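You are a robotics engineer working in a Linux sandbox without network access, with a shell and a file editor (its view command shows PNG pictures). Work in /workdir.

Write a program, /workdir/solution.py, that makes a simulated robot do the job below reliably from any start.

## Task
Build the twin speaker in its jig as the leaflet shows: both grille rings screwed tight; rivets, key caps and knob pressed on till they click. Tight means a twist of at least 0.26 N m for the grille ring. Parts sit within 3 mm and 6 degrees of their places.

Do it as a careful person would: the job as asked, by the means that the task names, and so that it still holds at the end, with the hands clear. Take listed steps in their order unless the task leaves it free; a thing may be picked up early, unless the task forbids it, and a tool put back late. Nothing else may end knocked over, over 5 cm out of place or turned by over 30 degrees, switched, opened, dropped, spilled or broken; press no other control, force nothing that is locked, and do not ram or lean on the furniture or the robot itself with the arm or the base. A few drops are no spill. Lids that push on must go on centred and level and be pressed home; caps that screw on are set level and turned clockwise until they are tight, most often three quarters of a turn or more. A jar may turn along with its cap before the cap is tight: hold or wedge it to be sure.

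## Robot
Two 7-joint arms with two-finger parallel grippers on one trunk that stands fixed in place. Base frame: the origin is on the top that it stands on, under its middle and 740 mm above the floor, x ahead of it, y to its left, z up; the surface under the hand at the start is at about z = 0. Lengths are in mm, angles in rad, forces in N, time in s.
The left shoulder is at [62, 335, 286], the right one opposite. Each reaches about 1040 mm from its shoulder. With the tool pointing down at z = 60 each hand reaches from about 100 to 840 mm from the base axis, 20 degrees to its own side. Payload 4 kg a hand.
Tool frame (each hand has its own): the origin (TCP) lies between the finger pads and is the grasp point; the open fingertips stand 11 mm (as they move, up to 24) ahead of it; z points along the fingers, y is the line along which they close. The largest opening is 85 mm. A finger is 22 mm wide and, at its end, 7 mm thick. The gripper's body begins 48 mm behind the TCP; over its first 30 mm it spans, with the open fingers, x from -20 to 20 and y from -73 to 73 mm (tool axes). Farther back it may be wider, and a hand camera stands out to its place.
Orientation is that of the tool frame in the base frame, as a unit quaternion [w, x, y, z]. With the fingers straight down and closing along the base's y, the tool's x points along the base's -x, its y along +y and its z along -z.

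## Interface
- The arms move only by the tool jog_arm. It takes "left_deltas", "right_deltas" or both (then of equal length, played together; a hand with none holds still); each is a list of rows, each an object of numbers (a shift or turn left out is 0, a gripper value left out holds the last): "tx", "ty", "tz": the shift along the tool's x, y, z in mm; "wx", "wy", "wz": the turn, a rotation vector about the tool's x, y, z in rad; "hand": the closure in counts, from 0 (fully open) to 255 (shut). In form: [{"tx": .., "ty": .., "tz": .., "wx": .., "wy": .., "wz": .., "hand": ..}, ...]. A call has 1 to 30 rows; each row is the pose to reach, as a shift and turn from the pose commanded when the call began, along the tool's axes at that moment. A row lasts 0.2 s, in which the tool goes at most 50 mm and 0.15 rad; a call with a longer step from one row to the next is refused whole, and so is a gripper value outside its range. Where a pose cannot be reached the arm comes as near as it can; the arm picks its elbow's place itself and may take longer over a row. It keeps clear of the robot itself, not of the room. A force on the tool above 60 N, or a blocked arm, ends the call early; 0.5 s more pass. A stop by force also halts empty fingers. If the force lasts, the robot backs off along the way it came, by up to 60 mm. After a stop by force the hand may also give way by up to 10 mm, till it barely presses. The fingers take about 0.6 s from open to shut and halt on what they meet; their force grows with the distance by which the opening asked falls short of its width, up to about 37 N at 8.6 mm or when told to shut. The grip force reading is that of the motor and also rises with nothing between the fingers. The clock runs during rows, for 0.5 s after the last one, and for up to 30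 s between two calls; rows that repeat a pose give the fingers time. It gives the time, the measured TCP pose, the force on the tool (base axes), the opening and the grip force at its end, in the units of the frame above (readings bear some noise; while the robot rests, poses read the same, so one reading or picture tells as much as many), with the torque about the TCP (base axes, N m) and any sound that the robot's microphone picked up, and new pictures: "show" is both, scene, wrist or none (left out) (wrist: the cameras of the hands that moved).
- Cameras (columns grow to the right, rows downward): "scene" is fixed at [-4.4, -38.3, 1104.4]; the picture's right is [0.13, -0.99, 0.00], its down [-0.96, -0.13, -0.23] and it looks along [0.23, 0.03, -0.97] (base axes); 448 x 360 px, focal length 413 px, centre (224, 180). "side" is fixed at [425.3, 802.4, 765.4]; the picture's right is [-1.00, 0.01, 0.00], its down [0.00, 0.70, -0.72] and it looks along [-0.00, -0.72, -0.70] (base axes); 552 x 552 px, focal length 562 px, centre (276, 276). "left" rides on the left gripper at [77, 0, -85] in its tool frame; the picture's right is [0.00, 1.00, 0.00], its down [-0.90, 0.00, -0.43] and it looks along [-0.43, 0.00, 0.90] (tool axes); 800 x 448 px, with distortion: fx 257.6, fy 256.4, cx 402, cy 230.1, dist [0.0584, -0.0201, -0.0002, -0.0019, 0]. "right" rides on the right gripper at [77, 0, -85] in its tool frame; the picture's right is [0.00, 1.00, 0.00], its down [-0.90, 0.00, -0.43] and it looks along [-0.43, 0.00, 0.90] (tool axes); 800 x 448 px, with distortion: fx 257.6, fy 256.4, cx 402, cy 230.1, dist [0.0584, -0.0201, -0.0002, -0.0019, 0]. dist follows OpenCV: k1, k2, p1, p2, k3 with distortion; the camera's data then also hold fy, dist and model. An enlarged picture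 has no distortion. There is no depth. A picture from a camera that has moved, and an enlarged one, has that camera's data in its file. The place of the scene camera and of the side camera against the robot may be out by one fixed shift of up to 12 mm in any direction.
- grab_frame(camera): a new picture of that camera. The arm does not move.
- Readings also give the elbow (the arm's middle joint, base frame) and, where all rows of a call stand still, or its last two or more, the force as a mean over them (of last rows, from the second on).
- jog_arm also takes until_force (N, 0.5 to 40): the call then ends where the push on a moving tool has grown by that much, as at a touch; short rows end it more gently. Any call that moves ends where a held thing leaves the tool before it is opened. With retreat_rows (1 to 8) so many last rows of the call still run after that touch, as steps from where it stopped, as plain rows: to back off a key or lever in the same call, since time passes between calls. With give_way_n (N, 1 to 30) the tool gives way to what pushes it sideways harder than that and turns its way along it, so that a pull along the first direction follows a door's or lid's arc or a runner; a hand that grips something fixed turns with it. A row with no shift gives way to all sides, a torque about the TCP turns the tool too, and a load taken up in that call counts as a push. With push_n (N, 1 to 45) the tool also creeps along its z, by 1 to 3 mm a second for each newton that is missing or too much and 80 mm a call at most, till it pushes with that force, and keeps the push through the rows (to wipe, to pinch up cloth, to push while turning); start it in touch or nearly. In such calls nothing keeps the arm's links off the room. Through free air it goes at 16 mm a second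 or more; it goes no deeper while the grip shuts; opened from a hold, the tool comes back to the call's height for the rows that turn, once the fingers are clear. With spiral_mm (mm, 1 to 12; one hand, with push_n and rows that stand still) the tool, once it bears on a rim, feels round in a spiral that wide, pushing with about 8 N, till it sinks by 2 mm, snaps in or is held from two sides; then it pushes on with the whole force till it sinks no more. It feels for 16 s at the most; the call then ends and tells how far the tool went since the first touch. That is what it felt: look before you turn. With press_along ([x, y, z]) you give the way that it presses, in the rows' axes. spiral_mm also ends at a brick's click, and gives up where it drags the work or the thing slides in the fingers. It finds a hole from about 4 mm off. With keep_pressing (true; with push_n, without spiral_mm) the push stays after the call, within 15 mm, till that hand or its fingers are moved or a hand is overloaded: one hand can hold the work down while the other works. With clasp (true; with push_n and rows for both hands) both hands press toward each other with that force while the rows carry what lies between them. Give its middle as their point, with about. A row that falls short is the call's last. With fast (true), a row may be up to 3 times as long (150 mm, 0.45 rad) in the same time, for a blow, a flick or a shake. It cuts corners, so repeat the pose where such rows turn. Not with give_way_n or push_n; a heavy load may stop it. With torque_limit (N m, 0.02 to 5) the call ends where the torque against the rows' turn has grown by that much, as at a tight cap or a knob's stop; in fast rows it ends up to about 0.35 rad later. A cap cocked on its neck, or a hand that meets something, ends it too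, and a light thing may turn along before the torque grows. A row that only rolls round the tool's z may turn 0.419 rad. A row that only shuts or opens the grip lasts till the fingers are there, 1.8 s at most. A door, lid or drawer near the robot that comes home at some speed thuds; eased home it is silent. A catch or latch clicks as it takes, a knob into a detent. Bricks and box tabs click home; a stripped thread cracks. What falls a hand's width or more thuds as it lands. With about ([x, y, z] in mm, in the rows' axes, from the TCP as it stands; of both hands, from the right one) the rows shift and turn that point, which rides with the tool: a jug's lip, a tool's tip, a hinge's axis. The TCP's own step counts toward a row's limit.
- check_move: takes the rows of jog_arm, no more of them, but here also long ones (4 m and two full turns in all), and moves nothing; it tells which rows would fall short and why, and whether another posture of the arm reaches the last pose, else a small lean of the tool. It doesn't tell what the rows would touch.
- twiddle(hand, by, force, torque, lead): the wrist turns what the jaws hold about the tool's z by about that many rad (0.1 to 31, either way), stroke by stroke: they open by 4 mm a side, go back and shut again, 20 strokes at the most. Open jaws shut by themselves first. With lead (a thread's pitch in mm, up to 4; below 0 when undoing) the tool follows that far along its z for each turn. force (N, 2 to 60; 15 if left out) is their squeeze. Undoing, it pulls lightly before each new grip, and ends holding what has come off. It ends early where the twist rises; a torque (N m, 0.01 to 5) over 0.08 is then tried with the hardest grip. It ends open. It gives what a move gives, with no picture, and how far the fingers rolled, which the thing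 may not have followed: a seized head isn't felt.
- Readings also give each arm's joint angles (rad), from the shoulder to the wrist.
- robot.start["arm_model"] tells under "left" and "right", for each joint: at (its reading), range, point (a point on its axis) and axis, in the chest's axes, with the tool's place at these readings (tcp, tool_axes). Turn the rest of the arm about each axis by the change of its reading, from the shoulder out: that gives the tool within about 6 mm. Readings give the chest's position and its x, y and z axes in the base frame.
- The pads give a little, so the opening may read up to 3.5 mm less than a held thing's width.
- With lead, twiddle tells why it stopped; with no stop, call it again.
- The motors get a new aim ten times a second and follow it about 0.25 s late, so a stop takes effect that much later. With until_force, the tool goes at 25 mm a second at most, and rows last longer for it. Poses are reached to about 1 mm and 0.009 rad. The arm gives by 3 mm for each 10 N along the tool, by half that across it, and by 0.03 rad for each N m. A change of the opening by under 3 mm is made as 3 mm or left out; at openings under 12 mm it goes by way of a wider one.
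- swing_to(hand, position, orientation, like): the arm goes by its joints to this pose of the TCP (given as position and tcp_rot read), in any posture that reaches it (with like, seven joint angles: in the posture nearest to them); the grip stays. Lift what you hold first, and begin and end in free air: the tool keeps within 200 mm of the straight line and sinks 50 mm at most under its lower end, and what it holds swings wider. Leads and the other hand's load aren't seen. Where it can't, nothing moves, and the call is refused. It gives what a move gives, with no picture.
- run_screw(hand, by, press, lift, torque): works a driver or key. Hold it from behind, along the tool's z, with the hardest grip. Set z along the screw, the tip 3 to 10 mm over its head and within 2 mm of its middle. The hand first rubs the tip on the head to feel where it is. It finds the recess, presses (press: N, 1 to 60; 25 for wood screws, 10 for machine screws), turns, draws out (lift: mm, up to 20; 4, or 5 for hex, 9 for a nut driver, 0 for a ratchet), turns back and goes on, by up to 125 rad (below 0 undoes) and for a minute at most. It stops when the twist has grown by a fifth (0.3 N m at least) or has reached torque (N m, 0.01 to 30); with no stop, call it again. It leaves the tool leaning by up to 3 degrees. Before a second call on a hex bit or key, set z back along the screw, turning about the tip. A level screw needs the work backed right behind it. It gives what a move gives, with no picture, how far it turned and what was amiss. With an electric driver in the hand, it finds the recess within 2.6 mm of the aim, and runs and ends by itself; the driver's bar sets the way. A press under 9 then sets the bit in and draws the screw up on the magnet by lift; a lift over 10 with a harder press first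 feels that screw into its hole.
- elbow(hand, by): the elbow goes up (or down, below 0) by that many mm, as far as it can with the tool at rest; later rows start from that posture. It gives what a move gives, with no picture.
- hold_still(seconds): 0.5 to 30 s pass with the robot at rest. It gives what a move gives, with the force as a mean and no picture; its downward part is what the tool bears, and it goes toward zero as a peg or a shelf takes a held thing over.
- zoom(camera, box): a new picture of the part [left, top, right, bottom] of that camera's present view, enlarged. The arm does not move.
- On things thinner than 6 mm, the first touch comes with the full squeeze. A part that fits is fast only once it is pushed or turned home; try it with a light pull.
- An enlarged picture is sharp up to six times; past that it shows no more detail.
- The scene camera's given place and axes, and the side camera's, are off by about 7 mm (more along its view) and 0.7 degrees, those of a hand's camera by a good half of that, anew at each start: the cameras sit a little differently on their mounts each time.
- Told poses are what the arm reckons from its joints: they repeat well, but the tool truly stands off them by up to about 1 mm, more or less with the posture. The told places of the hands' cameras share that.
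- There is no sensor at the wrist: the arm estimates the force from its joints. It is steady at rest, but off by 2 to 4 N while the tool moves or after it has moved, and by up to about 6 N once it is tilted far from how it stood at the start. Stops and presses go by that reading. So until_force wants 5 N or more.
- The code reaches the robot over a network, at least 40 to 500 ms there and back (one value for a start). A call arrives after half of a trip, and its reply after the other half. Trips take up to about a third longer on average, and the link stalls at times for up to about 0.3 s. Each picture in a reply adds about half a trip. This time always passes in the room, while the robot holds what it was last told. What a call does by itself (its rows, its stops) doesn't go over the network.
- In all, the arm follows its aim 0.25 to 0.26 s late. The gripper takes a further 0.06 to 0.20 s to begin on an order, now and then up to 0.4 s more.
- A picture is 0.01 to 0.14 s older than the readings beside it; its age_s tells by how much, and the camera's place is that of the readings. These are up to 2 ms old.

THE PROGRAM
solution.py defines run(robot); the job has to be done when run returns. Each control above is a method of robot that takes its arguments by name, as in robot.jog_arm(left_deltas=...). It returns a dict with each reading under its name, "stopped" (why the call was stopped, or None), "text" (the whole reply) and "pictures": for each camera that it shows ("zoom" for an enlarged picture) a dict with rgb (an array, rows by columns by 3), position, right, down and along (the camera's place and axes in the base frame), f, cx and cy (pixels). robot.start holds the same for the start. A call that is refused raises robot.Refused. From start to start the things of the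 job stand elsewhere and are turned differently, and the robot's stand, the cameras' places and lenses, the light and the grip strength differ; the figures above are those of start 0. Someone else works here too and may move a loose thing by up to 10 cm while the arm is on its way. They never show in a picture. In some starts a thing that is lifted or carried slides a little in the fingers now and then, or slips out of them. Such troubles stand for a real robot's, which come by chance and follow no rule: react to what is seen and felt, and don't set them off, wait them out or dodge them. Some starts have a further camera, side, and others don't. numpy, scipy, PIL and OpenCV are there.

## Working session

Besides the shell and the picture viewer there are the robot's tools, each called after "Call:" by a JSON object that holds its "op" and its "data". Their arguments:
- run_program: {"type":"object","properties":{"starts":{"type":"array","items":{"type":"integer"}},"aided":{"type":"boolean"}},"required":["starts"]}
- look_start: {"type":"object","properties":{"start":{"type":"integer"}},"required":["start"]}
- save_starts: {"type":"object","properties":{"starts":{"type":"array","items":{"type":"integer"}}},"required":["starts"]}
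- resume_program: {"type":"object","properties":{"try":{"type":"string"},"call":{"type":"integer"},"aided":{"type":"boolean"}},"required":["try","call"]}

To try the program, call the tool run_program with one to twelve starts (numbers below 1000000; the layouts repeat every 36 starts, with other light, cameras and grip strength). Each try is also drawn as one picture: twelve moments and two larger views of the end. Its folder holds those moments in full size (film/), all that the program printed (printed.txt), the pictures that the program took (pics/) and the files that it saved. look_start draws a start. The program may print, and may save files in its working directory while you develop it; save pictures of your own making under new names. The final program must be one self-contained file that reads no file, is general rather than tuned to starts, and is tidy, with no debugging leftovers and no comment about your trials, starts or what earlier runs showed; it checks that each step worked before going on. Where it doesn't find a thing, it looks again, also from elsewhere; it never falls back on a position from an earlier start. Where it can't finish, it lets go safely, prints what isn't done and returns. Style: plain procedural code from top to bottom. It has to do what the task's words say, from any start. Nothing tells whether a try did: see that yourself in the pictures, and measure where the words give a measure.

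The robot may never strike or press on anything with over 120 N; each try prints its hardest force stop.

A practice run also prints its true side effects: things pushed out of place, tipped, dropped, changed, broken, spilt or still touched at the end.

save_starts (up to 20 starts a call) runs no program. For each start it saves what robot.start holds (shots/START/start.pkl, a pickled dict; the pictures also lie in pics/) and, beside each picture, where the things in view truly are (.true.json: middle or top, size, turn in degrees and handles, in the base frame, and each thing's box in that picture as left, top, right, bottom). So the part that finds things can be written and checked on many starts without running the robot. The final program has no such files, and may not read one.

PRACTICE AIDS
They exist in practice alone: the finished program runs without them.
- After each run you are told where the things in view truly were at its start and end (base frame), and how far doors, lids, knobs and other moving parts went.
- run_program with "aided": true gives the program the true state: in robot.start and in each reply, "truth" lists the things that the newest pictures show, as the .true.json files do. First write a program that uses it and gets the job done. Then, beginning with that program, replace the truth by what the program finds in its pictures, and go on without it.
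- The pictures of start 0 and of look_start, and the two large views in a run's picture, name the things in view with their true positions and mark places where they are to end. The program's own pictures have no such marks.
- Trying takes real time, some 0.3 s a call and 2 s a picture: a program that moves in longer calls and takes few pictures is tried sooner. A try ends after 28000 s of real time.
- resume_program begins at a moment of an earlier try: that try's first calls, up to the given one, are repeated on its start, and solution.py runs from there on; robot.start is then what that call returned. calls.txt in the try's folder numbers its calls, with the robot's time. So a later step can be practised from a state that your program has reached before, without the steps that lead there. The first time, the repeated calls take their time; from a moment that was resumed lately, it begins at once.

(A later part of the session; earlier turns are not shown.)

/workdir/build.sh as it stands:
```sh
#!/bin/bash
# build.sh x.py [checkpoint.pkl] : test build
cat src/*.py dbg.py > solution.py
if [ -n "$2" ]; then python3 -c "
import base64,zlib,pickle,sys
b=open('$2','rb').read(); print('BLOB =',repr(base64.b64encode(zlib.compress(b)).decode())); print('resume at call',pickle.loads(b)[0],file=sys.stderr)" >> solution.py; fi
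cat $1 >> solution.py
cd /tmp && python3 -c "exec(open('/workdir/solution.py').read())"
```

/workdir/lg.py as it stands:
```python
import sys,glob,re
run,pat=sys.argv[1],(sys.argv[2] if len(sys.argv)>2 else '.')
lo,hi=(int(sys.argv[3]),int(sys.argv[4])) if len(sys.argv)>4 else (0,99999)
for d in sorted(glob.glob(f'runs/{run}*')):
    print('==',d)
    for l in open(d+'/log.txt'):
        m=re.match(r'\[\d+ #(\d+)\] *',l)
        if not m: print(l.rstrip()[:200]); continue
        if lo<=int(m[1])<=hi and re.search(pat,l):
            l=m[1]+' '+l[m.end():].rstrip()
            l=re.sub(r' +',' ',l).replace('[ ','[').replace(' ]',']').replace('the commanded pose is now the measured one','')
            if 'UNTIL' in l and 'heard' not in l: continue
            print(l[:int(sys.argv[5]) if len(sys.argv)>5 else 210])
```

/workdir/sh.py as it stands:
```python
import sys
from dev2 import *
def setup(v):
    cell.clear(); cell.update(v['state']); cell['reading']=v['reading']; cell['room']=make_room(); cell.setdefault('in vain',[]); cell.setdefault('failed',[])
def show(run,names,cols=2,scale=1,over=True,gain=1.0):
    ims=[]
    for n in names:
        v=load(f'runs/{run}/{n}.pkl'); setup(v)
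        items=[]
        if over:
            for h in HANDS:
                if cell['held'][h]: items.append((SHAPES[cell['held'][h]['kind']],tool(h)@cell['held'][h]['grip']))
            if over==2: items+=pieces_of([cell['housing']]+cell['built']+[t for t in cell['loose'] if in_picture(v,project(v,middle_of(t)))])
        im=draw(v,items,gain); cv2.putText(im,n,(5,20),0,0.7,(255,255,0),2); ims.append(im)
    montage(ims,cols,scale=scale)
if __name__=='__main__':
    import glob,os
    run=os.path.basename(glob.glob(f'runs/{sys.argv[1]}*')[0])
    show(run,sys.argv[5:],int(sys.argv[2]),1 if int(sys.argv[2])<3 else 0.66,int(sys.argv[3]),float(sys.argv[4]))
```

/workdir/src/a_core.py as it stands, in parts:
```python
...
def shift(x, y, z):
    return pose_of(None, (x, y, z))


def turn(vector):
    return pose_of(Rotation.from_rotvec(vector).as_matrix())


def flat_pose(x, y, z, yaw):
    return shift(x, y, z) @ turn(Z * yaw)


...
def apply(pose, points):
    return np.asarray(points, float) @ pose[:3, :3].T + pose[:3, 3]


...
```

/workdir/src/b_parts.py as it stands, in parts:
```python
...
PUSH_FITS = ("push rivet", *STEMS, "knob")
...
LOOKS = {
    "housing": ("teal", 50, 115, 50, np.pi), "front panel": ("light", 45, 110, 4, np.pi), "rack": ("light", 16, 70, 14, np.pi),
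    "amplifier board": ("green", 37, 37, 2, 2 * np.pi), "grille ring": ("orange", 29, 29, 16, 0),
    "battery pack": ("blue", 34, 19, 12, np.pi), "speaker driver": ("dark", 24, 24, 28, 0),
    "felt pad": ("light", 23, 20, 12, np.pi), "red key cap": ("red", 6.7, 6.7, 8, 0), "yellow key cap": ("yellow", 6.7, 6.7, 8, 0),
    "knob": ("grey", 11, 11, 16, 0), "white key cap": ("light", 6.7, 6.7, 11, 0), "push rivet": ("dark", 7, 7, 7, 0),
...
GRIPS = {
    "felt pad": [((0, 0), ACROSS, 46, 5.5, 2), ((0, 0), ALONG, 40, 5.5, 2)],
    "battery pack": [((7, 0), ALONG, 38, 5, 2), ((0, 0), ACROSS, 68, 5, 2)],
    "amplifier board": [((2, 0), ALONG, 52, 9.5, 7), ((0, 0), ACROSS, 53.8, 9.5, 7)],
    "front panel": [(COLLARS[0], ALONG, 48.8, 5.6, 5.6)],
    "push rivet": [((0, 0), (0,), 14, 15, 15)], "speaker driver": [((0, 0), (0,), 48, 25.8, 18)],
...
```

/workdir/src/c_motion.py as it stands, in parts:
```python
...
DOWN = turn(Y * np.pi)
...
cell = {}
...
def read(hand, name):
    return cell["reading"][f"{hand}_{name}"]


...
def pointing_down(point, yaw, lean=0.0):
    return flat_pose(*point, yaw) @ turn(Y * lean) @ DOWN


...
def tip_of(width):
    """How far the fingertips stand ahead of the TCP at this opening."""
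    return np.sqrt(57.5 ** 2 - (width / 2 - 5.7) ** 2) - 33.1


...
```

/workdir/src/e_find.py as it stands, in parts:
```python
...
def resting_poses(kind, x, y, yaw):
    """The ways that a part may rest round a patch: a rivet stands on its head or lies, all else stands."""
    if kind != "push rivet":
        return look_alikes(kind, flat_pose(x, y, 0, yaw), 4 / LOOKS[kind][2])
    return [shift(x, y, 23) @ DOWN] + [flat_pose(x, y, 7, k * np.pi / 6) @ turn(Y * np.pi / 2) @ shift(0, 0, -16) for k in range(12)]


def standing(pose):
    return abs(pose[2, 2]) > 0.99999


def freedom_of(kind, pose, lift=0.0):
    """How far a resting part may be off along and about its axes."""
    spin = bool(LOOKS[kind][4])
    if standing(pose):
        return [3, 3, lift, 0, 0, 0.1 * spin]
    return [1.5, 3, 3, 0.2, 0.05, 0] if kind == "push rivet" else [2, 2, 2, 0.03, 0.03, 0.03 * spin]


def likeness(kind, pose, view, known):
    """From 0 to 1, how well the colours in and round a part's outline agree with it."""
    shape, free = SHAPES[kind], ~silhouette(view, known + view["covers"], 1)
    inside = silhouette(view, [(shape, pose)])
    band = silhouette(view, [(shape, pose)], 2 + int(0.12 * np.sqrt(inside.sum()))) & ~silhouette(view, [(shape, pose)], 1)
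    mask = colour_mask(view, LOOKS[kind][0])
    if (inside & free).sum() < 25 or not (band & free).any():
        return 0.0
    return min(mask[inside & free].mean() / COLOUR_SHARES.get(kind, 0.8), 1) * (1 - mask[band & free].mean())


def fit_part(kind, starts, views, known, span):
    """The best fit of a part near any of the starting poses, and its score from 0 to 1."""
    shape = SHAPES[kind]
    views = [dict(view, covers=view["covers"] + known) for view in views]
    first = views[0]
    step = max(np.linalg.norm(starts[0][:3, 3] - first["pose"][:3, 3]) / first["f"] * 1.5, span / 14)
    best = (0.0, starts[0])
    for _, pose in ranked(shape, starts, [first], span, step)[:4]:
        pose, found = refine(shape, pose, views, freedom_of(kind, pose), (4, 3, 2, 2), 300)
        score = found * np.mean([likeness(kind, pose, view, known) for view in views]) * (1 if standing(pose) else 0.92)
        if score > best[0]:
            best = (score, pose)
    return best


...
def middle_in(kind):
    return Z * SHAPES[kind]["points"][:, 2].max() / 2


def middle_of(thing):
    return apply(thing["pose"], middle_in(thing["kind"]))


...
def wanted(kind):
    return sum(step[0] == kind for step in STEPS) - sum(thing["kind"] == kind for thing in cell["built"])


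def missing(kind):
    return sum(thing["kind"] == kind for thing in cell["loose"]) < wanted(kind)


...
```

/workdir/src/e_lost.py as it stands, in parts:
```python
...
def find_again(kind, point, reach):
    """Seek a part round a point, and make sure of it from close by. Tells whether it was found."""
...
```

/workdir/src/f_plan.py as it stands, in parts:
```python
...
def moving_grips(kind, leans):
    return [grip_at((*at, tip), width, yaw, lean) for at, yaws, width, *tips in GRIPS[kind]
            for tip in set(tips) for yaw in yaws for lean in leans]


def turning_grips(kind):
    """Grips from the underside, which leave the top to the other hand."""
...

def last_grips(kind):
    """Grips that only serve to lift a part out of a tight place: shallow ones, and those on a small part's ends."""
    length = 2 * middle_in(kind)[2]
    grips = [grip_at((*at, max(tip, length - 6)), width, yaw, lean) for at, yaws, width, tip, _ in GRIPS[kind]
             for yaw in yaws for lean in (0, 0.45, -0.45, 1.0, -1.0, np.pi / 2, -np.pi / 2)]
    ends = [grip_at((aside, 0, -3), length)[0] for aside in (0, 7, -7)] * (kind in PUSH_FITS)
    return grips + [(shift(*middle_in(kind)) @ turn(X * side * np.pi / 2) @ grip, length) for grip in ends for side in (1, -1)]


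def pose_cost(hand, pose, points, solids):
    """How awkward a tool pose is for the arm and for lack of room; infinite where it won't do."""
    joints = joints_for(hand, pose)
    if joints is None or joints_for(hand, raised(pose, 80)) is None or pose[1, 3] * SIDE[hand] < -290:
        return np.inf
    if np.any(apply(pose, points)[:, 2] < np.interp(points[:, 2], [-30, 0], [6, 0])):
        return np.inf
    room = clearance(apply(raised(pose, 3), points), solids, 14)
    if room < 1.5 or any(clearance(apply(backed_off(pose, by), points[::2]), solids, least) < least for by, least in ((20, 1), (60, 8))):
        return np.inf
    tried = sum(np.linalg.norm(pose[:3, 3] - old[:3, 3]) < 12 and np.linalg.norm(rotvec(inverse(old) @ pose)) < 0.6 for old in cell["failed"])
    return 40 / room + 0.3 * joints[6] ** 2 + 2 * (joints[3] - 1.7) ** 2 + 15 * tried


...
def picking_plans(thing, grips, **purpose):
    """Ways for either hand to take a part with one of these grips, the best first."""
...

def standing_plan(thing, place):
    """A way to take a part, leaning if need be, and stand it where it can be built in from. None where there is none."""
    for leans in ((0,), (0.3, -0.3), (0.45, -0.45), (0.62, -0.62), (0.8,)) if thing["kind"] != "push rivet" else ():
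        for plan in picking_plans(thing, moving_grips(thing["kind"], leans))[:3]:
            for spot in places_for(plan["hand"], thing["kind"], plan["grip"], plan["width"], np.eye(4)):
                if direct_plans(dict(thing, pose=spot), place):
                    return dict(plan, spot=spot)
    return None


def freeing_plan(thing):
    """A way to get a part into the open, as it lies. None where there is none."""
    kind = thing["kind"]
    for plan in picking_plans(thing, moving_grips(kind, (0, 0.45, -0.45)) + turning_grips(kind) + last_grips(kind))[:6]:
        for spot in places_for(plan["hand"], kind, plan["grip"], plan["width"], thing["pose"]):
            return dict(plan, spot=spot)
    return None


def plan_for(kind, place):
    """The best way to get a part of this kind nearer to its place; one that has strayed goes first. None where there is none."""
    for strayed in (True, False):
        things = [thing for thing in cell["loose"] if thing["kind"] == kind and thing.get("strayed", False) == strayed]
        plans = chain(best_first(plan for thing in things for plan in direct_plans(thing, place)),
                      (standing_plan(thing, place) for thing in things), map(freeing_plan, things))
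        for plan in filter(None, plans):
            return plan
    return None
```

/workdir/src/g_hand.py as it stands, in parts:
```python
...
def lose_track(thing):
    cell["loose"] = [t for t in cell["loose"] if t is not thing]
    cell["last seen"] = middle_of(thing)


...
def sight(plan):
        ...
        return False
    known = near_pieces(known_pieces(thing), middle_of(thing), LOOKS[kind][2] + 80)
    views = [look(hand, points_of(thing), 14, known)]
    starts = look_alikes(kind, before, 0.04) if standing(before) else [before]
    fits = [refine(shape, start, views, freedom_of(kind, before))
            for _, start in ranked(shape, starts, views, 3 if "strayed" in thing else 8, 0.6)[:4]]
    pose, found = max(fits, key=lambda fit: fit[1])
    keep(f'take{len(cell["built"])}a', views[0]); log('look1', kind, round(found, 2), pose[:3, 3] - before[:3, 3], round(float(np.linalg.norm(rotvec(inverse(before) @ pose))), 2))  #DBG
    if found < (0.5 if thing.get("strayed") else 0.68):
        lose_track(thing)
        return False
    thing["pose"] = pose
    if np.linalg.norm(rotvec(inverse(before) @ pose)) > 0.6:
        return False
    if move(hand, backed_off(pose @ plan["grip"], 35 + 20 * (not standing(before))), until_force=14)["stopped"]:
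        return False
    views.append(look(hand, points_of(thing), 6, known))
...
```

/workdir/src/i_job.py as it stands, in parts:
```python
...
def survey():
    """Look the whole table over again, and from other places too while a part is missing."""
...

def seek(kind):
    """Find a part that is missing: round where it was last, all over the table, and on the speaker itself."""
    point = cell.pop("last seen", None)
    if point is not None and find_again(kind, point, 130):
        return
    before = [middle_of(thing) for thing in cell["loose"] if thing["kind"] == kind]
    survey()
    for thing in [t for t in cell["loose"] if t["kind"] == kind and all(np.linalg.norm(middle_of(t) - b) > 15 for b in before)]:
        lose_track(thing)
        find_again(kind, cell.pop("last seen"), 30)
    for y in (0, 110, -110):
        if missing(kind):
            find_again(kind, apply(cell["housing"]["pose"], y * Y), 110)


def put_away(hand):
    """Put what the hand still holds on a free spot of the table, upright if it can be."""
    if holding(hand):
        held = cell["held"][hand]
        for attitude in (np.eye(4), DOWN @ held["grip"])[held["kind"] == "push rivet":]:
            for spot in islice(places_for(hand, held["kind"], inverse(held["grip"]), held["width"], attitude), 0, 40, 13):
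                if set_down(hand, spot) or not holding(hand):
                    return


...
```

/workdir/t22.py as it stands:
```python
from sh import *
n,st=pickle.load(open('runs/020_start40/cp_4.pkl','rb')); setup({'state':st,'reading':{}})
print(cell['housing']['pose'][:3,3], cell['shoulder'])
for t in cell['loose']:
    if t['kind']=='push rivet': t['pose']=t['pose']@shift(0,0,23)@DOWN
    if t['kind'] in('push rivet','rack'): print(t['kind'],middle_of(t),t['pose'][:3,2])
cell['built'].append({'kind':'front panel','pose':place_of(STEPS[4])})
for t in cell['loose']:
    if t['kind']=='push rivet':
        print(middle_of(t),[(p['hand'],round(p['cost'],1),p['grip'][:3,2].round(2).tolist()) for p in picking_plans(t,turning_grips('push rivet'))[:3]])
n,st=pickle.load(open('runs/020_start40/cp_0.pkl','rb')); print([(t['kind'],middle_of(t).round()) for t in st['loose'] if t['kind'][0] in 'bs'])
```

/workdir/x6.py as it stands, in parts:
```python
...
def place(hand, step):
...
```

```bash
cd /workdir; python3 - <<'EOF'
def sub(f,a,b):
    s=open(f).read(); assert s.count(a)==1,(f,a,s.count(a)); open(f,'w').write(s.replace(a,b))
def cut(f,a,b,new):
    s=open(f).read(); i=s.index(a); j=s.index(b,i) if b else len(s); open(f,'w').write(s[:i]+new+s[j:])
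f='src/e_find.py'
cut(f,'    return [shift(x, y, 23) @ DOWN]','def standing','''    return [shift(x, y, 23) @ DOWN] + [flat_pose(x, y, height, k * np.pi / 6) @ turn(Y * tilt) @ shift(0, 0, -16)
                                       for k in range(12) for tilt, height in ((np.pi / 2, 7), (1.87, 8.7))]


''')
cut(f,'def freedom_of','def likeness','''def freedom_of(kind, pose, lift=0.0, nod=0.03):
    """How far a resting part may be off along and about its axes."""
    spin = bool(LOOKS[kind][4])
    return [3, 3, lift, 0, 0, 0.1 * spin] if standing(pose) else [2, 2, 2, nod, nod, 0.03 * spin]


''')
sub(f,'freedom_of(kind, pose), (4, 3, 2, 2), 300)','freedom_of(kind, pose, nod=0.17), (4, 3, 2, 2), 300)')
f='src/f_plan.py'
cut(f,'def last_grips','def pose_cost','''def any_grips(kind):
    """Grips from all sides, also off the fingers' middle and on a small part's ends, to get it out of a tight place."""
    if kind in ("amplifier board", "front panel"):
        return moving_grips(kind, (0, 0.45, -0.45))
    length = 2 * middle_in(kind)[2]
    axes = [(flat_pose(*at, (tip + length) / 2, yaw), width) for at, yaws, width, tip, _ in GRIPS[kind] for yaw in yaws]
    axes += [(shift(*middle_in(kind)) @ turn(X * side * np.pi / 2), length) for side in (1, -1) if kind in PUSH_FITS]
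    return [(axis @ pointing_down((0, 0, 0), 0, lean) @ shift(aside, 0, depth - tip_of(width)), width) for axis, width in axes
            for lean in np.arange(16 if width != length else 1) * np.pi / 8 for aside in (0, 7, -7) for depth in (5.5, 3)]


''')
sub(f,'''    for plan in picking_plans(thing, moving_grips(kind, (0, 0.45, -0.45)) + turning_grips(kind) + last_grips(kind))[:6]:''',
'''    for plan in picking_plans(thing, any_grips(kind))[:6]:''')
f='src/i_job.py'
cut(f,'def seek','def put_away','''def make_sure(thing):
    lose_track(thing)
    find_again(thing["kind"], cell.pop("last seen"), 30)


def seek(kind):
    """Find a part that is missing: round where it was last, all over the table, and on the speaker itself."""
    point = cell.pop("last seen", None)
    if point is not None and find_again(kind, point, 130):
        return
    before = [middle_of(thing) for thing in loose(kind)]
    survey()
    for thing in loose(kind):
        if all(np.linalg.norm(middle_of(thing) - middle) > 15 for middle in before):
            make_sure(thing)
    for y in (0, 110, -110):
        if missing(kind):
            find_again(kind, apply(cell["housing"]["pose"], y * Y), 110)


''')
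sub(f,'''            seek(kind)
        plan =''','''            seek(kind)
        for thing in loose(kind):
            if not (standing(thing["pose"]) or "strayed" in thing):
                make_sure(thing)
        plan =''')
f='src/e_find.py'
sub(f,'''def missing(kind):
    return sum(thing["kind"] == kind for thing in cell["loose"]) < wanted(kind)''','''def loose(kind):
    return [thing for thing in cell["loose"] if thing["kind"] == kind]


def missing(kind):
    return len(loose(kind)) < wanted(kind)''')
f='src/f_plan.py'
sub(f,'''[thing for thing in cell["loose"] if thing["kind"] == kind and thing.get("strayed", False) == strayed]''','''[thing for thing in loose(kind) if ("strayed" in thing) == strayed]''')
sub('src/g_hand.py','0.5 if thing.get("strayed") else','0.5 if "strayed" in thing else')
EOF
cat >> t22.py <<'EOF'
for t in loose('push rivet'):
    t0=time.time(); print(middle_of(t),[(p['hand'],round(p['cost']),p['width'],(t['pose']@p['grip'])[:3,2].round(2).tolist()) for p in picking_plans(t,any_grips('push rivet'))[:3]],time.time()-t0)
EOF
python3 t22.py | tail -4;  python3 t21.py 020_start40
```

```text
[532.   159.08  11.5 ] [('left', 5, 14, [0.0, 0.0, -1.0]), ('left', 5, 14, [0.0, 0.0, -1.0]), ('right', 6, 14, [0.0, -0.0, -1.0])] 1.7244243621826172
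[393.08 -36.76   7.94] [('left', 6, np.float64(23.0), [0.0, -0.05, -1.0]), ('left', 6, np.float64(23.0), [0.0, -0.05, -1.0]), ('right', 6, np.float64(23.0), [0.0, -0.05, -1.0])] 2.0560238361358643
[ 452.08 -231.96   11.5 ] [('right', 3, 14, [-0.0, -0.0, -1.0]), ('right', 3, 14, [-0.0, 0.0, -1.0]), ('right', 5, 14, [0.0, -0.0, -1.0])] 1.7607102394104004
[235.62  52.55  10.56] [('right', 13, 14, [0.04, -0.23, -0.97]), ('right', 14, 14, [0.04, -0.23, -0.97]), ('left', 14, 14, [0.04, -0.23, -0.97])] 2.0771396160125732
020_start40 11 pad:l13(105-105,1) pad:l16M pad:r13(105-105,1) pac:r9M pac:r16(70-124,1) boa:l11(109-109,1) pan:l13(87-123,1) riv:r4 riv:l4 riv:l15 riv:r14M riv:l4 dri:r13(143-143,2) dri:r12(89-143,2) rin:l9(124-124,1) rin:r9(124-124,1) cap:l9M cap:l12(105-123,1) cap:r14(69-147,1) cap:r13(87-123,1) kno:r12(70-148,1)
```

```bash
cd /workdir; ./build.sh x0.py
```

```text
(no output)
```

Call:
{"op": "run_program", "data": {"starts": [76,78,53,54,65,39,51,58]}}

```text
start 76: the program ran to its end; ended at 2126 s after 835 calls; force stops 0; side effects: none; picture: runs/022_start76/film.png
truly, at the start (base frame, mm): battery pack middle [120.0, 154.0, 10.0], turned 6.0 degrees; felt pad middle [327.0, 236.0, 8.0], turned -76.0 degrees; felt pad middle [151.0, 392.0, 8.0], turned -81.0 degrees; amplifier board middle [441.0, 181.0, 15.0], turned -147.0 degrees; front panel middle [445.0, 396.0, 7.0], turned -11.0 degrees; speaker driver middle [343.0, -284.0, 17.0], turned -62.0 degrees; speaker driver middle [607.0, -310.0, 17.0], turned 155.0 degrees; grille ring middle [254.0, -143.0, 10.0], turned 11.0 degrees; grille ring middle [368.0, -152.0, 10.0], turned 39.0 degrees; push rivet middle [532.0, 159.0, 12.0], turned 57.0 degrees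; push rivet middle [235.0, 53.0, 10.0], turned -158.0 degrees; push rivet middle [393.0, -37.0, 7.0], turned 2.0 degrees; push rivet middle [451.0, -232.0, 12.0], turned 156.0 degrees; red key cap middle [109.0, -146.0, 6.0], turned -21.0 degrees; white key cap middle [368.0, -350.0, 6.0], turned -116.0 degrees; yellow key cap middle [183.0, 82.0, 6.0], turned 55.0 degrees
truly, at the end (base frame, mm): battery pack middle [310.0, 41.0, 22.0], turned -90.0 degrees; felt pad middle [309.0, 109.0, 20.0], turned -90.0 degrees; felt pad middle [311.0, -27.0, 20.0], turned 90.0 degrees; amplifier board middle [311.0, 41.0, 50.0], turned -90.0 degrees; front panel middle [309.0, 40.0, 55.0], turned -90.0 degrees; speaker driver middle [310.0, -25.0, 53.0], turned 12.0 degrees; speaker driver middle [309.0, 106.0, 53.0], turned 80.0 degrees; grille ring middle [309.0, 106.0, 64.0], turned 166.0 degrees; grille ring middle [310.0, -26.0, 64.0], turned -112.0 degrees; push rivet middle [275.0, -61.0, 53.0], turned -87.0 degrees; push rivet middle [347.0, -60.0, 53.0], turned 144.0 degrees; push rivet middle [346.0, 142.0, 53.0], turned -44.0 degrees; push rivet middle [274.0, 141.0, 53.0], turned 85.0 degrees; red key cap middle [294.0, 59.0, 62.0], turned -168.0 degrees; white key cap middle [295.0, 41.0, 62.0], turned -25.0 degrees; yellow key cap middle [295.0, 23.0, 62.0], turned 70.0 degrees
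The speaker is built.

start 78: the program ran to its end; ended at 1335 s after 544 calls; force stops 0; side effects: none; picture: runs/022_start78/film.png
truly, at the start (base frame, mm): battery pack middle [327.0, 303.0, 10.0], turned 153.0 degrees; felt pad middle [164.0, 334.0, 8.0], turned -110.0 degrees; felt pad middle [217.0, 426.0, 8.0], turned -50.0 degrees; amplifier board middle [492.0, 210.0, 15.0], turned -56.0 degrees; front panel middle [433.0, 408.0, 7.0], turned -90.0 degrees; speaker driver middle [293.0, -193.0, 17.0], turned 175.0 degrees; speaker driver middle [225.0, -181.0, 17.0], turned -93.0 degrees; grille ring middle [322.0, -306.0, 10.0], turned -123.0 degrees; grille ring middle [245.0, -84.0, 10.0], turned -46.0 degrees; push rivet middle [225.0, 164.0, 7.0], turned 44.0 degrees; push rivet middle [619.0, -234.0, 12.0], turned -10.0 degrees; push rivet middle [420.0, 169.0, 12.0], turned 69.0 degrees; push rivet middle [486.0, -255.0, 12.0], turned 15.0 degrees; red key cap middle [523.0, 1.0, 6.0], turned 121.0 degrees; white key cap middle [495.0, -74.0, 6.0], turned -179.0 degrees; yellow key cap middle [412.0, 104.0, 6.0], turned -93.0 degrees
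truly, at the end (base frame, mm): battery pack middle [310.0, 91.0, 22.0], turned 91.0 degrees; felt pad middle [310.0, 158.0, 20.0], turned 90.0 degrees; felt pad middle [310.0, 21.0, 20.0], turned -90.0 degrees; amplifier board middle [311.0, 91.0, 50.0], turned -90.0 degrees; front panel middle [309.0, 90.0, 55.0], turned -90.0 degrees; speaker driver middle [310.0, 25.0, 53.0], turned -125.0 degrees; speaker driver middle [309.0, 156.0, 53.0], turned -64.0 degrees; grille ring middle [310.0, 24.0, 64.0], turned 138.0 degrees; grille ring middle [309.0, 156.0, 64.0], turned 120.0 degrees; push rivet middle [346.0, 192.0, 53.0], turned -114.0 degrees; push rivet middle [275.0, -11.0, 53.0], turned 115.0 degrees; push rivet middle [347.0, -10.0, 53.0], turned -10.0 degrees; push rivet middle [274.0, 191.0, 53.0], turned -104.0 degrees; red key cap middle [295.0, 109.0, 62.0], turned 106.0 degrees; white key cap middle [295.0, 91.0, 62.0], turned -88.0 degrees; yellow key cap middle [295.0, 73.0, 62.0], turned 12.0 degrees
The speaker is built.

start 53: the program ran to its end; ended at 1726 s after 653 calls; force stops 0; side effects: none; picture: runs/022_start53/film.png
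truly, at the start (base frame, mm): battery pack middle [163.0, -21.0, 10.0], turned -123.0 degrees; felt pad middle [497.0, 271.0, 8.0], turned 152.0 degrees; felt pad middle [126.0, 518.0, 8.0], turned -58.0 degrees; amplifier board middle [499.0, 151.0, 15.0], turned 137.0 degrees; front panel middle [416.0, 447.0, 7.0], turned 81.0 degrees; speaker driver middle [400.0, -47.0, 17.0], turned 174.0 degrees; speaker driver middle [144.0, -254.0, 17.0], turned 136.0 degrees; grille ring middle [571.0, -281.0, 10.0], turned 177.0 degrees; grille ring middle [257.0, -221.0, 10.0], turned -37.0 degrees; push rivet middle [496.0, 14.0, 12.0], turned 100.0 degrees; push rivet middle [151.0, 98.0, 12.0], turned 148.0 degrees; push rivet middle [393.0, 228.0, 7.0], turned 39.0 degrees; push rivet middle [434.0, -140.0, 12.0], turned -41.0 degrees; red key cap middle [199.0, -103.0, 6.0], turned -85.0 degrees; white key cap middle [491.0, -196.0, 6.0], turned 130.0 degrees; yellow key cap middle [199.0, 163.0, 6.0], turned 125.0 degrees
truly, at the end (base frame, mm): battery pack middle [310.0, 91.0, 22.0], turned -90.0 degrees; felt pad middle [310.0, 158.0, 20.0], turned 90.0 degrees; felt pad middle [311.0, 22.0, 20.0], turned -90.0 degrees; amplifier board middle [310.0, 91.0, 50.0], turned -90.0 degrees; front panel middle [310.0, 90.0, 55.0], turned 90.0 degrees; speaker driver middle [310.0, 156.0, 53.0], turned 129.0 degrees; speaker driver middle [311.0, 24.0, 53.0], turned 118.0 degrees; grille ring middle [310.0, 24.0, 64.0], turned 74.0 degrees; grille ring middle [309.0, 156.0, 64.0], turned 117.0 degrees; push rivet middle [274.0, 191.0, 53.0], turned 171.0 degrees; push rivet middle [347.0, -10.0, 53.0], turned -133.0 degrees; push rivet middle [346.0, 192.0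, 53.0], turned -127.0 degrees; push rivet middle [275.0, -11.0, 53.0], turned 161.0 degrees; red key cap middle [294.0, 109.0, 62.0], turned -100.0 degrees; white key cap middle [294.0, 91.0, 62.0], turned -154.0 degrees; yellow key cap middle [294.0, 73.0, 62.0], turned -174.0 degrees
The speaker is built.

start 54: the program ran to its end; ended at 1276 s after 528 calls; force stops 0; side effects: twin key1 is still touched; picture: runs/022_start54/film.png
truly, at the start (base frame, mm): battery pack middle [236.0, 245.0, 10.0], turned 84.0 degrees; felt pad middle [195.0, 360.0, 8.0], turned -110.0 degrees; felt pad middle [270.0, 364.0, 8.0], turned -84.0 degrees; amplifier board middle [448.0, 102.0, 15.0], turned 51.0 degrees; front panel middle [390.0, 295.0, 7.0], turned 92.0 degrees; speaker driver middle [190.0, -332.0, 17.0], turned 58.0 degrees; speaker driver middle [295.0, -187.0, 17.0], turned -90.0 degrees; grille ring middle [328.0, -471.0, 10.0], turned 65.0 degrees; grille ring middle [363.0, -313.0, 10.0], turned 160.0 degrees; push rivet middle [509.0, -126.0, 12.0], turned 125.0 degrees; push rivet middle [292.0, 135.0, 9.0], turned 101.0 degrees; push rivet middle [525.0, 16.0, 12.0], turned 11.0 degrees; push rivet middle [511.0, -314.0, 12.0], turned 154.0 degrees; red key cap middle [541.0, -401.0, 6.0], turned 97.0 degrees; white key cap middle [97.0, -168.0, 6.0], turned -130.0 degrees; yellow key cap middle [316.0, -249.0, 6.0], turned -1.0 degrees
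truly, at the end (base frame, mm): battery pack middle [310.0, -10.0, 22.0], turned 91.0 degrees; felt pad middle [310.0, -78.0, 20.0], turned -90.0 degrees; felt pad middle [310.0, 58.0, 20.0], turned 90.0 degrees; amplifier board middle [310.0, -10.0, 50.0], turned -90.0 degrees; front panel middle [309.0, -10.0, 55.0], turned 90.0 degrees; speaker driver middle [310.0, -76.0, 53.0], turned 13.0 degrees; speaker driver middle [310.0, 55.0, 53.0], turned -120.0 degrees; grille ring middle [310.0, -76.0, 64.0], turned -7.0 degrees; grille ring middle [309.0, 56.0, 64.0], turned -109.0 degrees; push rivet middle [274.0, -111.0, 53.0], turned 25.0 degrees; push rivet middle [345.0, 91.0, 53.0], turned -63.0 degrees; push rivet middle [346.0, -111.0, 53.0], turned 50.0 degrees; push rivet middle [273.0, 91.0, 53.0], turned 161.0 degrees; red key cap middle [294.0, 8.0, 62.0], turned -172.0 degrees; white key cap middle [97.0, -168.0, 42.0], turned -130.0 degrees; yellow key cap middle [316.0, -249.0, 6.0], turned -1.0 degrees
Not built in: white key cap, yellow key cap, knob

start 65: the program ran to its end; ended at 1503 s after 588 calls; force stops 0; side effects: none; picture: runs/022_start65/film.png
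truly, at the start (base frame, mm): battery pack middle [185.0, 47.0, 10.0], turned -83.0 degrees; felt pad middle [247.0, 283.0, 8.0], turned -135.0 degrees; felt pad middle [328.0, 207.0, 8.0], turned -41.0 degrees; amplifier board middle [448.0, 70.0, 15.0], turned 41.0 degrees; front panel middle [440.0, 266.0, 7.0], turned -98.0 degrees; speaker driver middle [598.0, -295.0, 17.0], turned -57.0 degrees; speaker driver middle [375.0, -397.0, 17.0], turned 44.0 degrees; grille ring middle [320.0, -222.0, 10.0], turned 46.0 degrees; grille ring middle [597.0, -415.0, 10.0], turned -100.0 degrees; push rivet middle [532.0, -82.0, 12.0], turned -20.0 degrees; push rivet middle [168.0, -9.0, 12.0], turned 133.0 degrees; push rivet middle [519.0, -279.0, 12.0], turned -48.0 degrees; push rivet middle [386.0, -105.0, 9.0], turned -7.0 degrees; red key cap middle [393.0, -208.0, 6.0], turned 96.0 degrees; white key cap middle [119.0, -84.0, 6.0], turned -34.0 degrees; yellow key cap middle [546.0, -355.0, 6.0], turned -176.0 degrees
truly, at the end (base frame, mm): battery pack middle [310.0, -10.0, 22.0], turned -90.0 degrees; felt pad middle [310.0, -78.0, 20.0], turned -90.0 degrees; felt pad middle [311.0, 58.0, 20.0], turned -90.0 degrees; amplifier board middle [310.0, -10.0, 50.0], turned -90.0 degrees; front panel middle [310.0, -10.0, 55.0], turned -90.0 degrees; speaker driver middle [309.0, -76.0, 53.0], turned 108.0 degrees; speaker driver middle [310.0, 56.0, 53.0], turned -15.0 degrees; grille ring middle [309.0, 56.0, 64.0], turned 179.0 degrees; grille ring middle [310.0, -76.0, 64.0], turned 174.0 degrees; push rivet middle [274.0, 91.0, 53.0], turned -9.0 degrees; push rivet middle [274.0, -111.0, 53.0], turned -105.0 degrees; push rivet middle [346.0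, 91.0, 53.0], turned -87.0 degrees; push rivet middle [346.0, -111.0, 53.0], turned 87.0 degrees; red key cap middle [294.0, 8.0, 62.0], turned 66.0 degrees; white key cap middle [294.0, -10.0, 62.0], turned -19.0 degrees; yellow key cap middle [294.0, -28.0, 62.0], turned -85.0 degrees
The speaker is built.

start 39: the program ran to its end; ended at 1965 s after 799 calls; force stops 0; side effects: none; picture: runs/022_start39/film.png
truly, at the start (base frame, mm): battery pack middle [212.0, 211.0, 10.0], turned -7.0 degrees; felt pad middle [194.0, 397.0, 8.0], turned 53.0 degrees; felt pad middle [93.0, 142.0, 8.0], turned -121.0 degrees; amplifier board middle [114.0, -7.0, 15.0], turned -153.0 degrees; front panel middle [390.0, 325.0, 7.0], turned -160.0 degrees; speaker driver middle [340.0, -215.0, 17.0], turned 157.0 degrees; speaker driver middle [250.0, -287.0, 17.0], turned 155.0 degrees; grille ring middle [497.0, -276.0, 10.0], turned -129.0 degrees; grille ring middle [398.0, -298.0, 10.0], turned 73.0 degrees; push rivet middle [282.0, 197.0, 12.0], turned 45.0 degrees; push rivet middle [423.0, 117.0, 12.0], turned -9.0 degrees; push rivet middle [204.0, -196.0, 12.0], turned -61.0 degrees; push rivet middle [374.0, 4.0, 12.0], turned -68.0 degrees; red key cap middle [338.0, -288.0, 6.0], turned 63.0 degrees; white key cap middle [326.0, -357.0, 6.0], turned 30.0 degrees; yellow key cap middle [57.0, -91.0, 6.0], turned -34.0 degrees
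truly, at the end (base frame, mm): battery pack middle [259.0, -10.0, 22.0], turned -89.0 degrees; felt pad middle [260.0, 58.0, 20.0], turned -90.0 degrees; felt pad middle [261.0, -78.0, 20.0], turned -89.0 degrees; amplifier board middle [261.0, -11.0, 50.0], turned -90.0 degrees; front panel middle [260.0, -11.0, 55.0], turned -90.0 degrees; speaker driver middle [260.0, 55.0, 53.0], turned 128.0 degrees; speaker driver middle [261.0, -77.0, 53.0], turned -50.0 degrees; grille ring middle [260.0, -77.0, 64.0], turned -156.0 degrees; grille ring middle [259.0, 55.0, 64.0], turned 162.0 degrees; push rivet middle [225.0, -111.0, 53.0], turned 46.0 degrees; push rivet middle [224.0, 91.0, 53.0], turned -82.0 degrees; push rivet middle [297.0, -111.0, 53.0], turned 136.0 degrees; push rivet middle [296.0, 91.0, 53.0], turned -49.0 degrees; red key cap middle [245.0, 7.0, 62.0], turned 33.0 degrees; white key cap middle [245.0, -11.0, 62.0], turned 120.0 degrees; yellow key cap middle [245.0, -29.0, 62.0], turned -77.0 degrees
The speaker is built.

start 51: the program ran to its end; ended at 1799 s after 724 calls; force stops 0; side effects: none; picture: runs/022_start51/film.png
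truly, at the start (base frame, mm): battery pack middle [501.0, 218.0, 10.0], turned -73.0 degrees; felt pad middle [122.0, 226.0, 8.0], turned -77.0 degrees; felt pad middle [358.0, 367.0, 8.0], turned 78.0 degrees; amplifier board middle [448.0, 104.0, 15.0], turned -74.0 degrees; front panel middle [481.0, 436.0, 7.0], turned -87.0 degrees; speaker driver middle [427.0, -245.0, 17.0], turned 103.0 degrees; speaker driver middle [255.0, -355.0, 17.0], turned 28.0 degrees; grille ring middle [117.0, -17.0, 10.0], turned -143.0 degrees; grille ring middle [387.0, -142.0, 10.0], turned 6.0 degrees; push rivet middle [471.0, -147.0, 12.0], turned 23.0 degrees; push rivet middle [520.0, -301.0, 12.0], turned -93.0 degrees; push rivet middle [517.0, -395.0, 12.0], turned 98.0 degrees; push rivet middle [359.0, -219.0, 12.0], turned -84.0 degrees; red key cap middle [517.0, -15.0, 6.0], turned 113.0 degrees; white key cap middle [558.0, -311.0, 6.0], turned -36.0 degrees; yellow key cap middle [173.0, 64.0, 6.0], turned -112.0 degrees
truly, at the end (base frame, mm): battery pack middle [310.0, 40.0, 22.0], turned 90.0 degrees; felt pad middle [310.0, -28.0, 20.0], turned -90.0 degrees; felt pad middle [310.0, 109.0, 20.0], turned -90.0 degrees; amplifier board middle [310.0, 40.0, 50.0], turned -90.0 degrees; front panel middle [310.0, 40.0, 55.0], turned -89.0 degrees; speaker driver middle [309.0, 106.0, 53.0], turned 11.0 degrees; speaker driver middle [311.0, -27.0, 53.0], turned -17.0 degrees; grille ring middle [310.0, -26.0, 64.0], turned 26.0 degrees; grille ring middle [309.0, 106.0, 64.0], turned 114.0 degrees; push rivet middle [275.0, -61.0, 53.0], turned 30.0 degrees; push rivet middle [345.0, 141.0, 53.0], turned -42.0 degrees; push rivet middle [273.0, 141.0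, 53.0], turned -156.0 degrees; push rivet middle [347.0, -61.0, 53.0], turned 164.0 degrees; red key cap middle [294.0, 58.0, 62.0], turned 98.0 degrees; white key cap middle [107.0, -273.0, 7.0], turned -2.0 degrees; yellow key cap middle [173.0, 64.0, 6.0], turned -112.0 degrees
Not built in: white key cap, yellow key cap, knob

start 58: the program ran to its end; ended at 1254 s after 487 calls; force stops 0; side effects: twin driver0 is still touched; picture: runs/022_start58/film.png
truly, at the start (base frame, mm): battery pack middle [148.0, 224.0, 10.0], turned 9.0 degrees; felt pad middle [198.0, 379.0, 8.0], turned 67.0 degrees; felt pad middle [336.0, 307.0, 8.0], turned -78.0 degrees; amplifier board middle [439.0, 162.0, 15.0], turned -124.0 degrees; front panel middle [442.0, 474.0, 7.0], turned -137.0 degrees; speaker driver middle [212.0, -224.0, 17.0], turned 73.0 degrees; speaker driver middle [108.0, 115.0, 17.0], turned 42.0 degrees; grille ring middle [323.0, -274.0, 10.0], turned 70.0 degrees; grille ring middle [92.0, -61.0, 10.0], turned -75.0 degrees; push rivet middle [443.0, 332.0, 12.0], turned 151.0 degrees; push rivet middle [361.0, 106.0, 12.0], turned 65.0 degrees; push rivet middle [359.0, -198.0, 12.0], turned 1.0 degrees; push rivet middle [324.0, -76.0, 12.0], turned 98.0 degrees; red key cap middle [164.0, -62.0, 6.0], turned -139.0 degrees; white key cap middle [442.0, 30.0, 6.0], turned -170.0 degrees; yellow key cap middle [352.0, 5.0, 6.0], turned -109.0 degrees
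truly, at the end (base frame, mm): battery pack middle [260.0, 90.0, 22.0], turned -90.0 degrees; felt pad middle [260.0, 23.0, 20.0], turned 90.0 degrees; felt pad middle [261.0, 159.0, 20.0], turned -90.0 degrees; amplifier board middle [261.0, 90.0, 50.0], turned -90.0 degrees; front panel middle [260.0, 90.0, 55.0], turned -90.0 degrees; speaker driver middle [213.0, -224.0, 52.0], turned 73.0 degrees; speaker driver middle [260.0, 156.0, 54.0], turned -108.0 degrees; grille ring middle [323.0, -274.0, 10.0], turned 70.0 degrees; grille ring middle [92.0, -61.0, 10.0], turned -75.0 degrees; push rivet middle [224.0, -10.0, 53.0], turned -46.0 degrees; push rivet middle [224.0, 192.0, 53.0], turned -6.0 degrees; push rivet middle [296.0, -11.0, 53.0], turned 73.0 degrees; push rivet middle [296.0, 191.0, 53.0], turned -145.0 degrees; red key cap middle [164.0, -62.0, 6.0], turned -139.0 degrees; white key cap middle [442.0, 30.0, 6.0], turned -170.0 degrees; yellow key cap middle [352.0, 5.0, 6.0], turned -109.0 degrees
Not built in: speaker driver, grille ring, grille ring, red key cap, white key cap, yellow key cap, knob
```

```bash
cd /workdir; for s in 54 58 51; do n=$(grep checkpoint runs/022_start$s/log.txt | tail -1 | sed 's/.*#\([0-9]*\).*/\1/'); python3 lg.py 022_start$s '^(?!.*(left \[|right \[))' $n 9999 190 | head -48; done
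```

```text
== runs/022_start54
517 SEAT red key cap 0.98 0.61 [0.37 0.46 0.14] [-0.03 0.41 -0.]
517 checkpoint 14
517 PLAN white key cap ('left', 9.2, array([0.3 , 0. , -0.96]), 25.3, ['spot'])
523 look1 white key cap 0.99 [-0.02 -1.25 0.] 0.0
525 look2 white key cap 1.0 [0.3 -0.09 0.52] [97.39 -168.28 0.52]
528 END ['white key cap', 'yellow key cap', 'knob']
== runs/022_start58
478 SEAT speaker driver 0.99 0.72 [0.17 -0.61 -0.27] [-5.11 -1.11 0.]
478 checkpoint 10
478 PLAN speaker driver ('left', 8.9, array([-0.15, -0.26, -0.96]), 60, ['spot'])
482 look1 speaker driver 1.0 [-1.22 -0.81 0.] 0.0
484 look2 speaker driver 0.99 [0.05 -0.24 -0.78] [212.14 -223.87 -0.78]
487 END ['speaker driver', 'grille ring', 'grille ring', 'red key cap', 'white key cap', 'yellow key cap', 'knob']
== runs/022_start51
532 SEAT red key cap 1.0 0.22 [0.17 0.13 0.02] [-0.13 0.45 -0.]
532 checkpoint 14
532 PLAN white key cap ('right', 13.7, array([0., 0., -1.]), 25.3, [])
537 look1 white key cap 1.0 [-0.59 0.61 0.] 0.0
539 look2 white key cap 1.0 [-0.01 -0.05 -0.24] [557.32 -310.84 -0.24]
542 place white key cap right 11.3
544 >> swing_to ['stopped (right hand): the held thing left the tool; ']
544 LOST white key cap
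544 find again white key cap [431.57 -55.21 25.] 130
551 strays [([371.0, -93.0, 5.0], 1.92, 0.86), ([340.0, -84.0, 29.0], 1.38, 0.57), ([303.0, -85.0, 32.0], 1.37, 0.47), ([331.0, -84.0, 30.0], 1.78, 0.47), ([316.0, -95.0, 13.0], 1.33, 0.44)]
558 strays [([371.0, -91.0, 9.0], 1.54, 0.48), ([376.0, -90.0, 18.0], 1.53, 0.33), ([365.0, -92.0, 9.0], 1.4, 0.4), ([371.0, -85.0, 9.0], 1.53, 0.33), ([366.0, -87.0, 18.0], 1.49, 0.35)]
565 strays [([339.0, -85.0, 29.0], 1.63, 0.18), ([340.0, -86.0, 32.0], 1.49, 0.21), ([343.0, -91.0, 18.0], 1.5, 0.32), ([343.0, -90.0, 20.0], 1.5, 0.3), ([336.0, -91.0, 18.0], 1.58, 0.26)]
572 strays [([303.0, -94.0, 5.0], 1.75, 0.62), ([295.0, -86.0, 27.0], 1.88, 0.23), ([305.0, -78.0, 49.0], 1.38, 0.19), ([304.0, -90.0, 33.0], 1.29, 0.33), ([302.0, -83.0, 34.0], 1.59, 0.13)]
572 PLAN white key cap ('left', 15.1, array([0.95, 0. , 0.32]), 25.3, ['hand_over'])
577 look1 white key cap 0.53 [-2.9 0.97 -0.05] 0.0
579 look2 white key cap 0.45 [-0.07 0.03 -0.35] [300.42 -98.73 6.09]
582 no grasp [0.13 -0.29 1.14]
583 PLAN white key cap ('left', 31.1, array([0.95, 0. , 0.32]), 25.3, ['hand_over'])
588 look1 white key cap 0.58 [-2.66 -0.09 0.07] 0.0
590 look2 white key cap 0.54 [-0.1 0.07 -0.2] [297.66 -98.76 6.12]
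593 no grasp [-0.04 0.08 0.96]
594 PLAN white key cap ('left', 46.5, array([0.95, -0. , 0.32]), 25.3, ['hand_over'])
599 look1 white key cap 0.57 [-2.35 -0.28 0.02] 0.0
601 look2 white key cap 0.66 [0.1 0.14 -0.38] [295.41 -98.9 5.81]
604 no grasp [-0.03 0.53 0.99]
605 PLAN white key cap ('left', 62.6, array([0.95, -0. , 0.32]), 25.3, ['hand_over'])
610 look1 white key cap 0.61 [-2.01 -0.05 0.14] 0.0
612 look2 white key cap 0.77 [-0.26 0.13 -0.4] [293.14 -98.81 5.7]
615 no grasp [0.24 0.1 1.44]
616 PLAN white key cap ('left', 78.6, array([0.95, -0. , 0.32]), 25.3, ['hand_over'])
621 look1 white key cap 0.59 [-2.91 -0.04 0.11] 0.0
623 look2 white key cap 0.67 [0.1 0.12 -0.28] [290.33 -98.74 5.63]
626 no grasp [0.22 0.41 1.56]
627 PLAN white key cap ('left', 79.3, array([0.95, -0. , 0.32]), 25.3, ['hand_over'])
632 look1 white key cap 0.73 [-3.35 -0.61 0.19] 0.0
634 look2 white key cap 0.65 [-0.31 0.12 -0.26] [286.66 -99.23 5.63]
637 no grasp [0.29 0.47 1.53]
638 PLAN white key cap ('left', 79.7, array([0.95, -0. , 0.32]), 25.3, ['hand_over'])
643 look1 white key cap 0.67 [3.01 0.38 0.04] 0.0
645 look2 white key cap 0.65 [-0.1 0.11 -0.23] [289.57 -98.75 5.47]
648 no grasp [0.42 0.17 1.94]
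649 PLAN white key cap ('left', 110.6, array([0.95, -0. , 0.32]), 25.3, ['hand_over'])
654 look1 white key cap 0.55 [-1.79 0.05 0.07] 0.0
656 look2 white key cap 0.65 [-0.07 0.14 -0.36] [287.7 -98.56 5.25]
659 no grasp [0.33 0.13 1.93]
660 PLAN white key cap ('left', 112.0, array([0.95, -0. , 0.32]), 25.3, ['hand_over'])
665 look1 white key cap 0.56 [3.08 -0.05 -0.03] 0.0
```

```bash
cd /workdir; ls runs/022_start51 | grep -E '^(f14|take14).*png' | tr '\n' ' '; python3 sh.py 022_start51 3 2 1.2 f14_0 f14_1 f14_2 f14_0_2 f14_1_2 f14_2_2 f14_0_4 f14_1_4 f14_2_4 take14a_2 take14b_2 take14b_4; grep -A12 '#579' runs/022_start51/log.txt | cut -c1-170 | head -8
```

```text
f14_0.png f14_0_2.png f14_0_3.png f14_0_4.png f14_0_5.png f14_0_6.png f14_1.png f14_1_2.png f14_1_3.png f14_1_4.png f14_1_5.png f14_1_6.png f14_2.png f14_2_2.png f14_2_3.png f14_2_4.png f14_2_5.png f14_2_6.png take14a.png take14a_10.png take14a_11.png take14a_12.png take14a_13.png take14a_14.png take14a_2.png take14a_3.png take14a_4.png take14a_5.png take14a_6.png take14a_7.png take14a_8.png take14a_9.png take14b.png take14b_10.png take14b_11.png take14b_12.png take14b_13.png take14b_14.png take14b_2.png take14b_3.png take14b_4.png take14b_5.png take14b_6.png take14b_7.png take14b_8.png take14b_9.png [1541 #579] look2 white key cap 0.45 [-0.07  0.03 -0.35] [300.42 -98.73   6.09]
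[1546 #581]   left [299.9, -107.8, 31.3] F [0.3, -0.4, 2.6] T [0.14, 0.08, 0.17] w 0.0 19.1
[1547 #582] no grasp [ 0.13 -0.29  1.14]
[1548 #583] PLAN white key cap ('left', 31.1, array([0.95, 0.  , 0.32]), 25.3, ['hand_over'])
[1554 #588] look1 white key cap 0.58 [-2.66 -0.09  0.07] 0.0
[1556 #590] look2 white key cap 0.54 [-0.1   0.07 -0.2 ] [297.66 -98.76   6.12]
[1561 #592]   left [297.9, -108.2, 31.1] F [0.2, -1.4, 2.2] T [0.22, 0.18, 0.09] w 0.0 19.4
[1562 #593] no grasp [-0.04  0.08  0.96]
```

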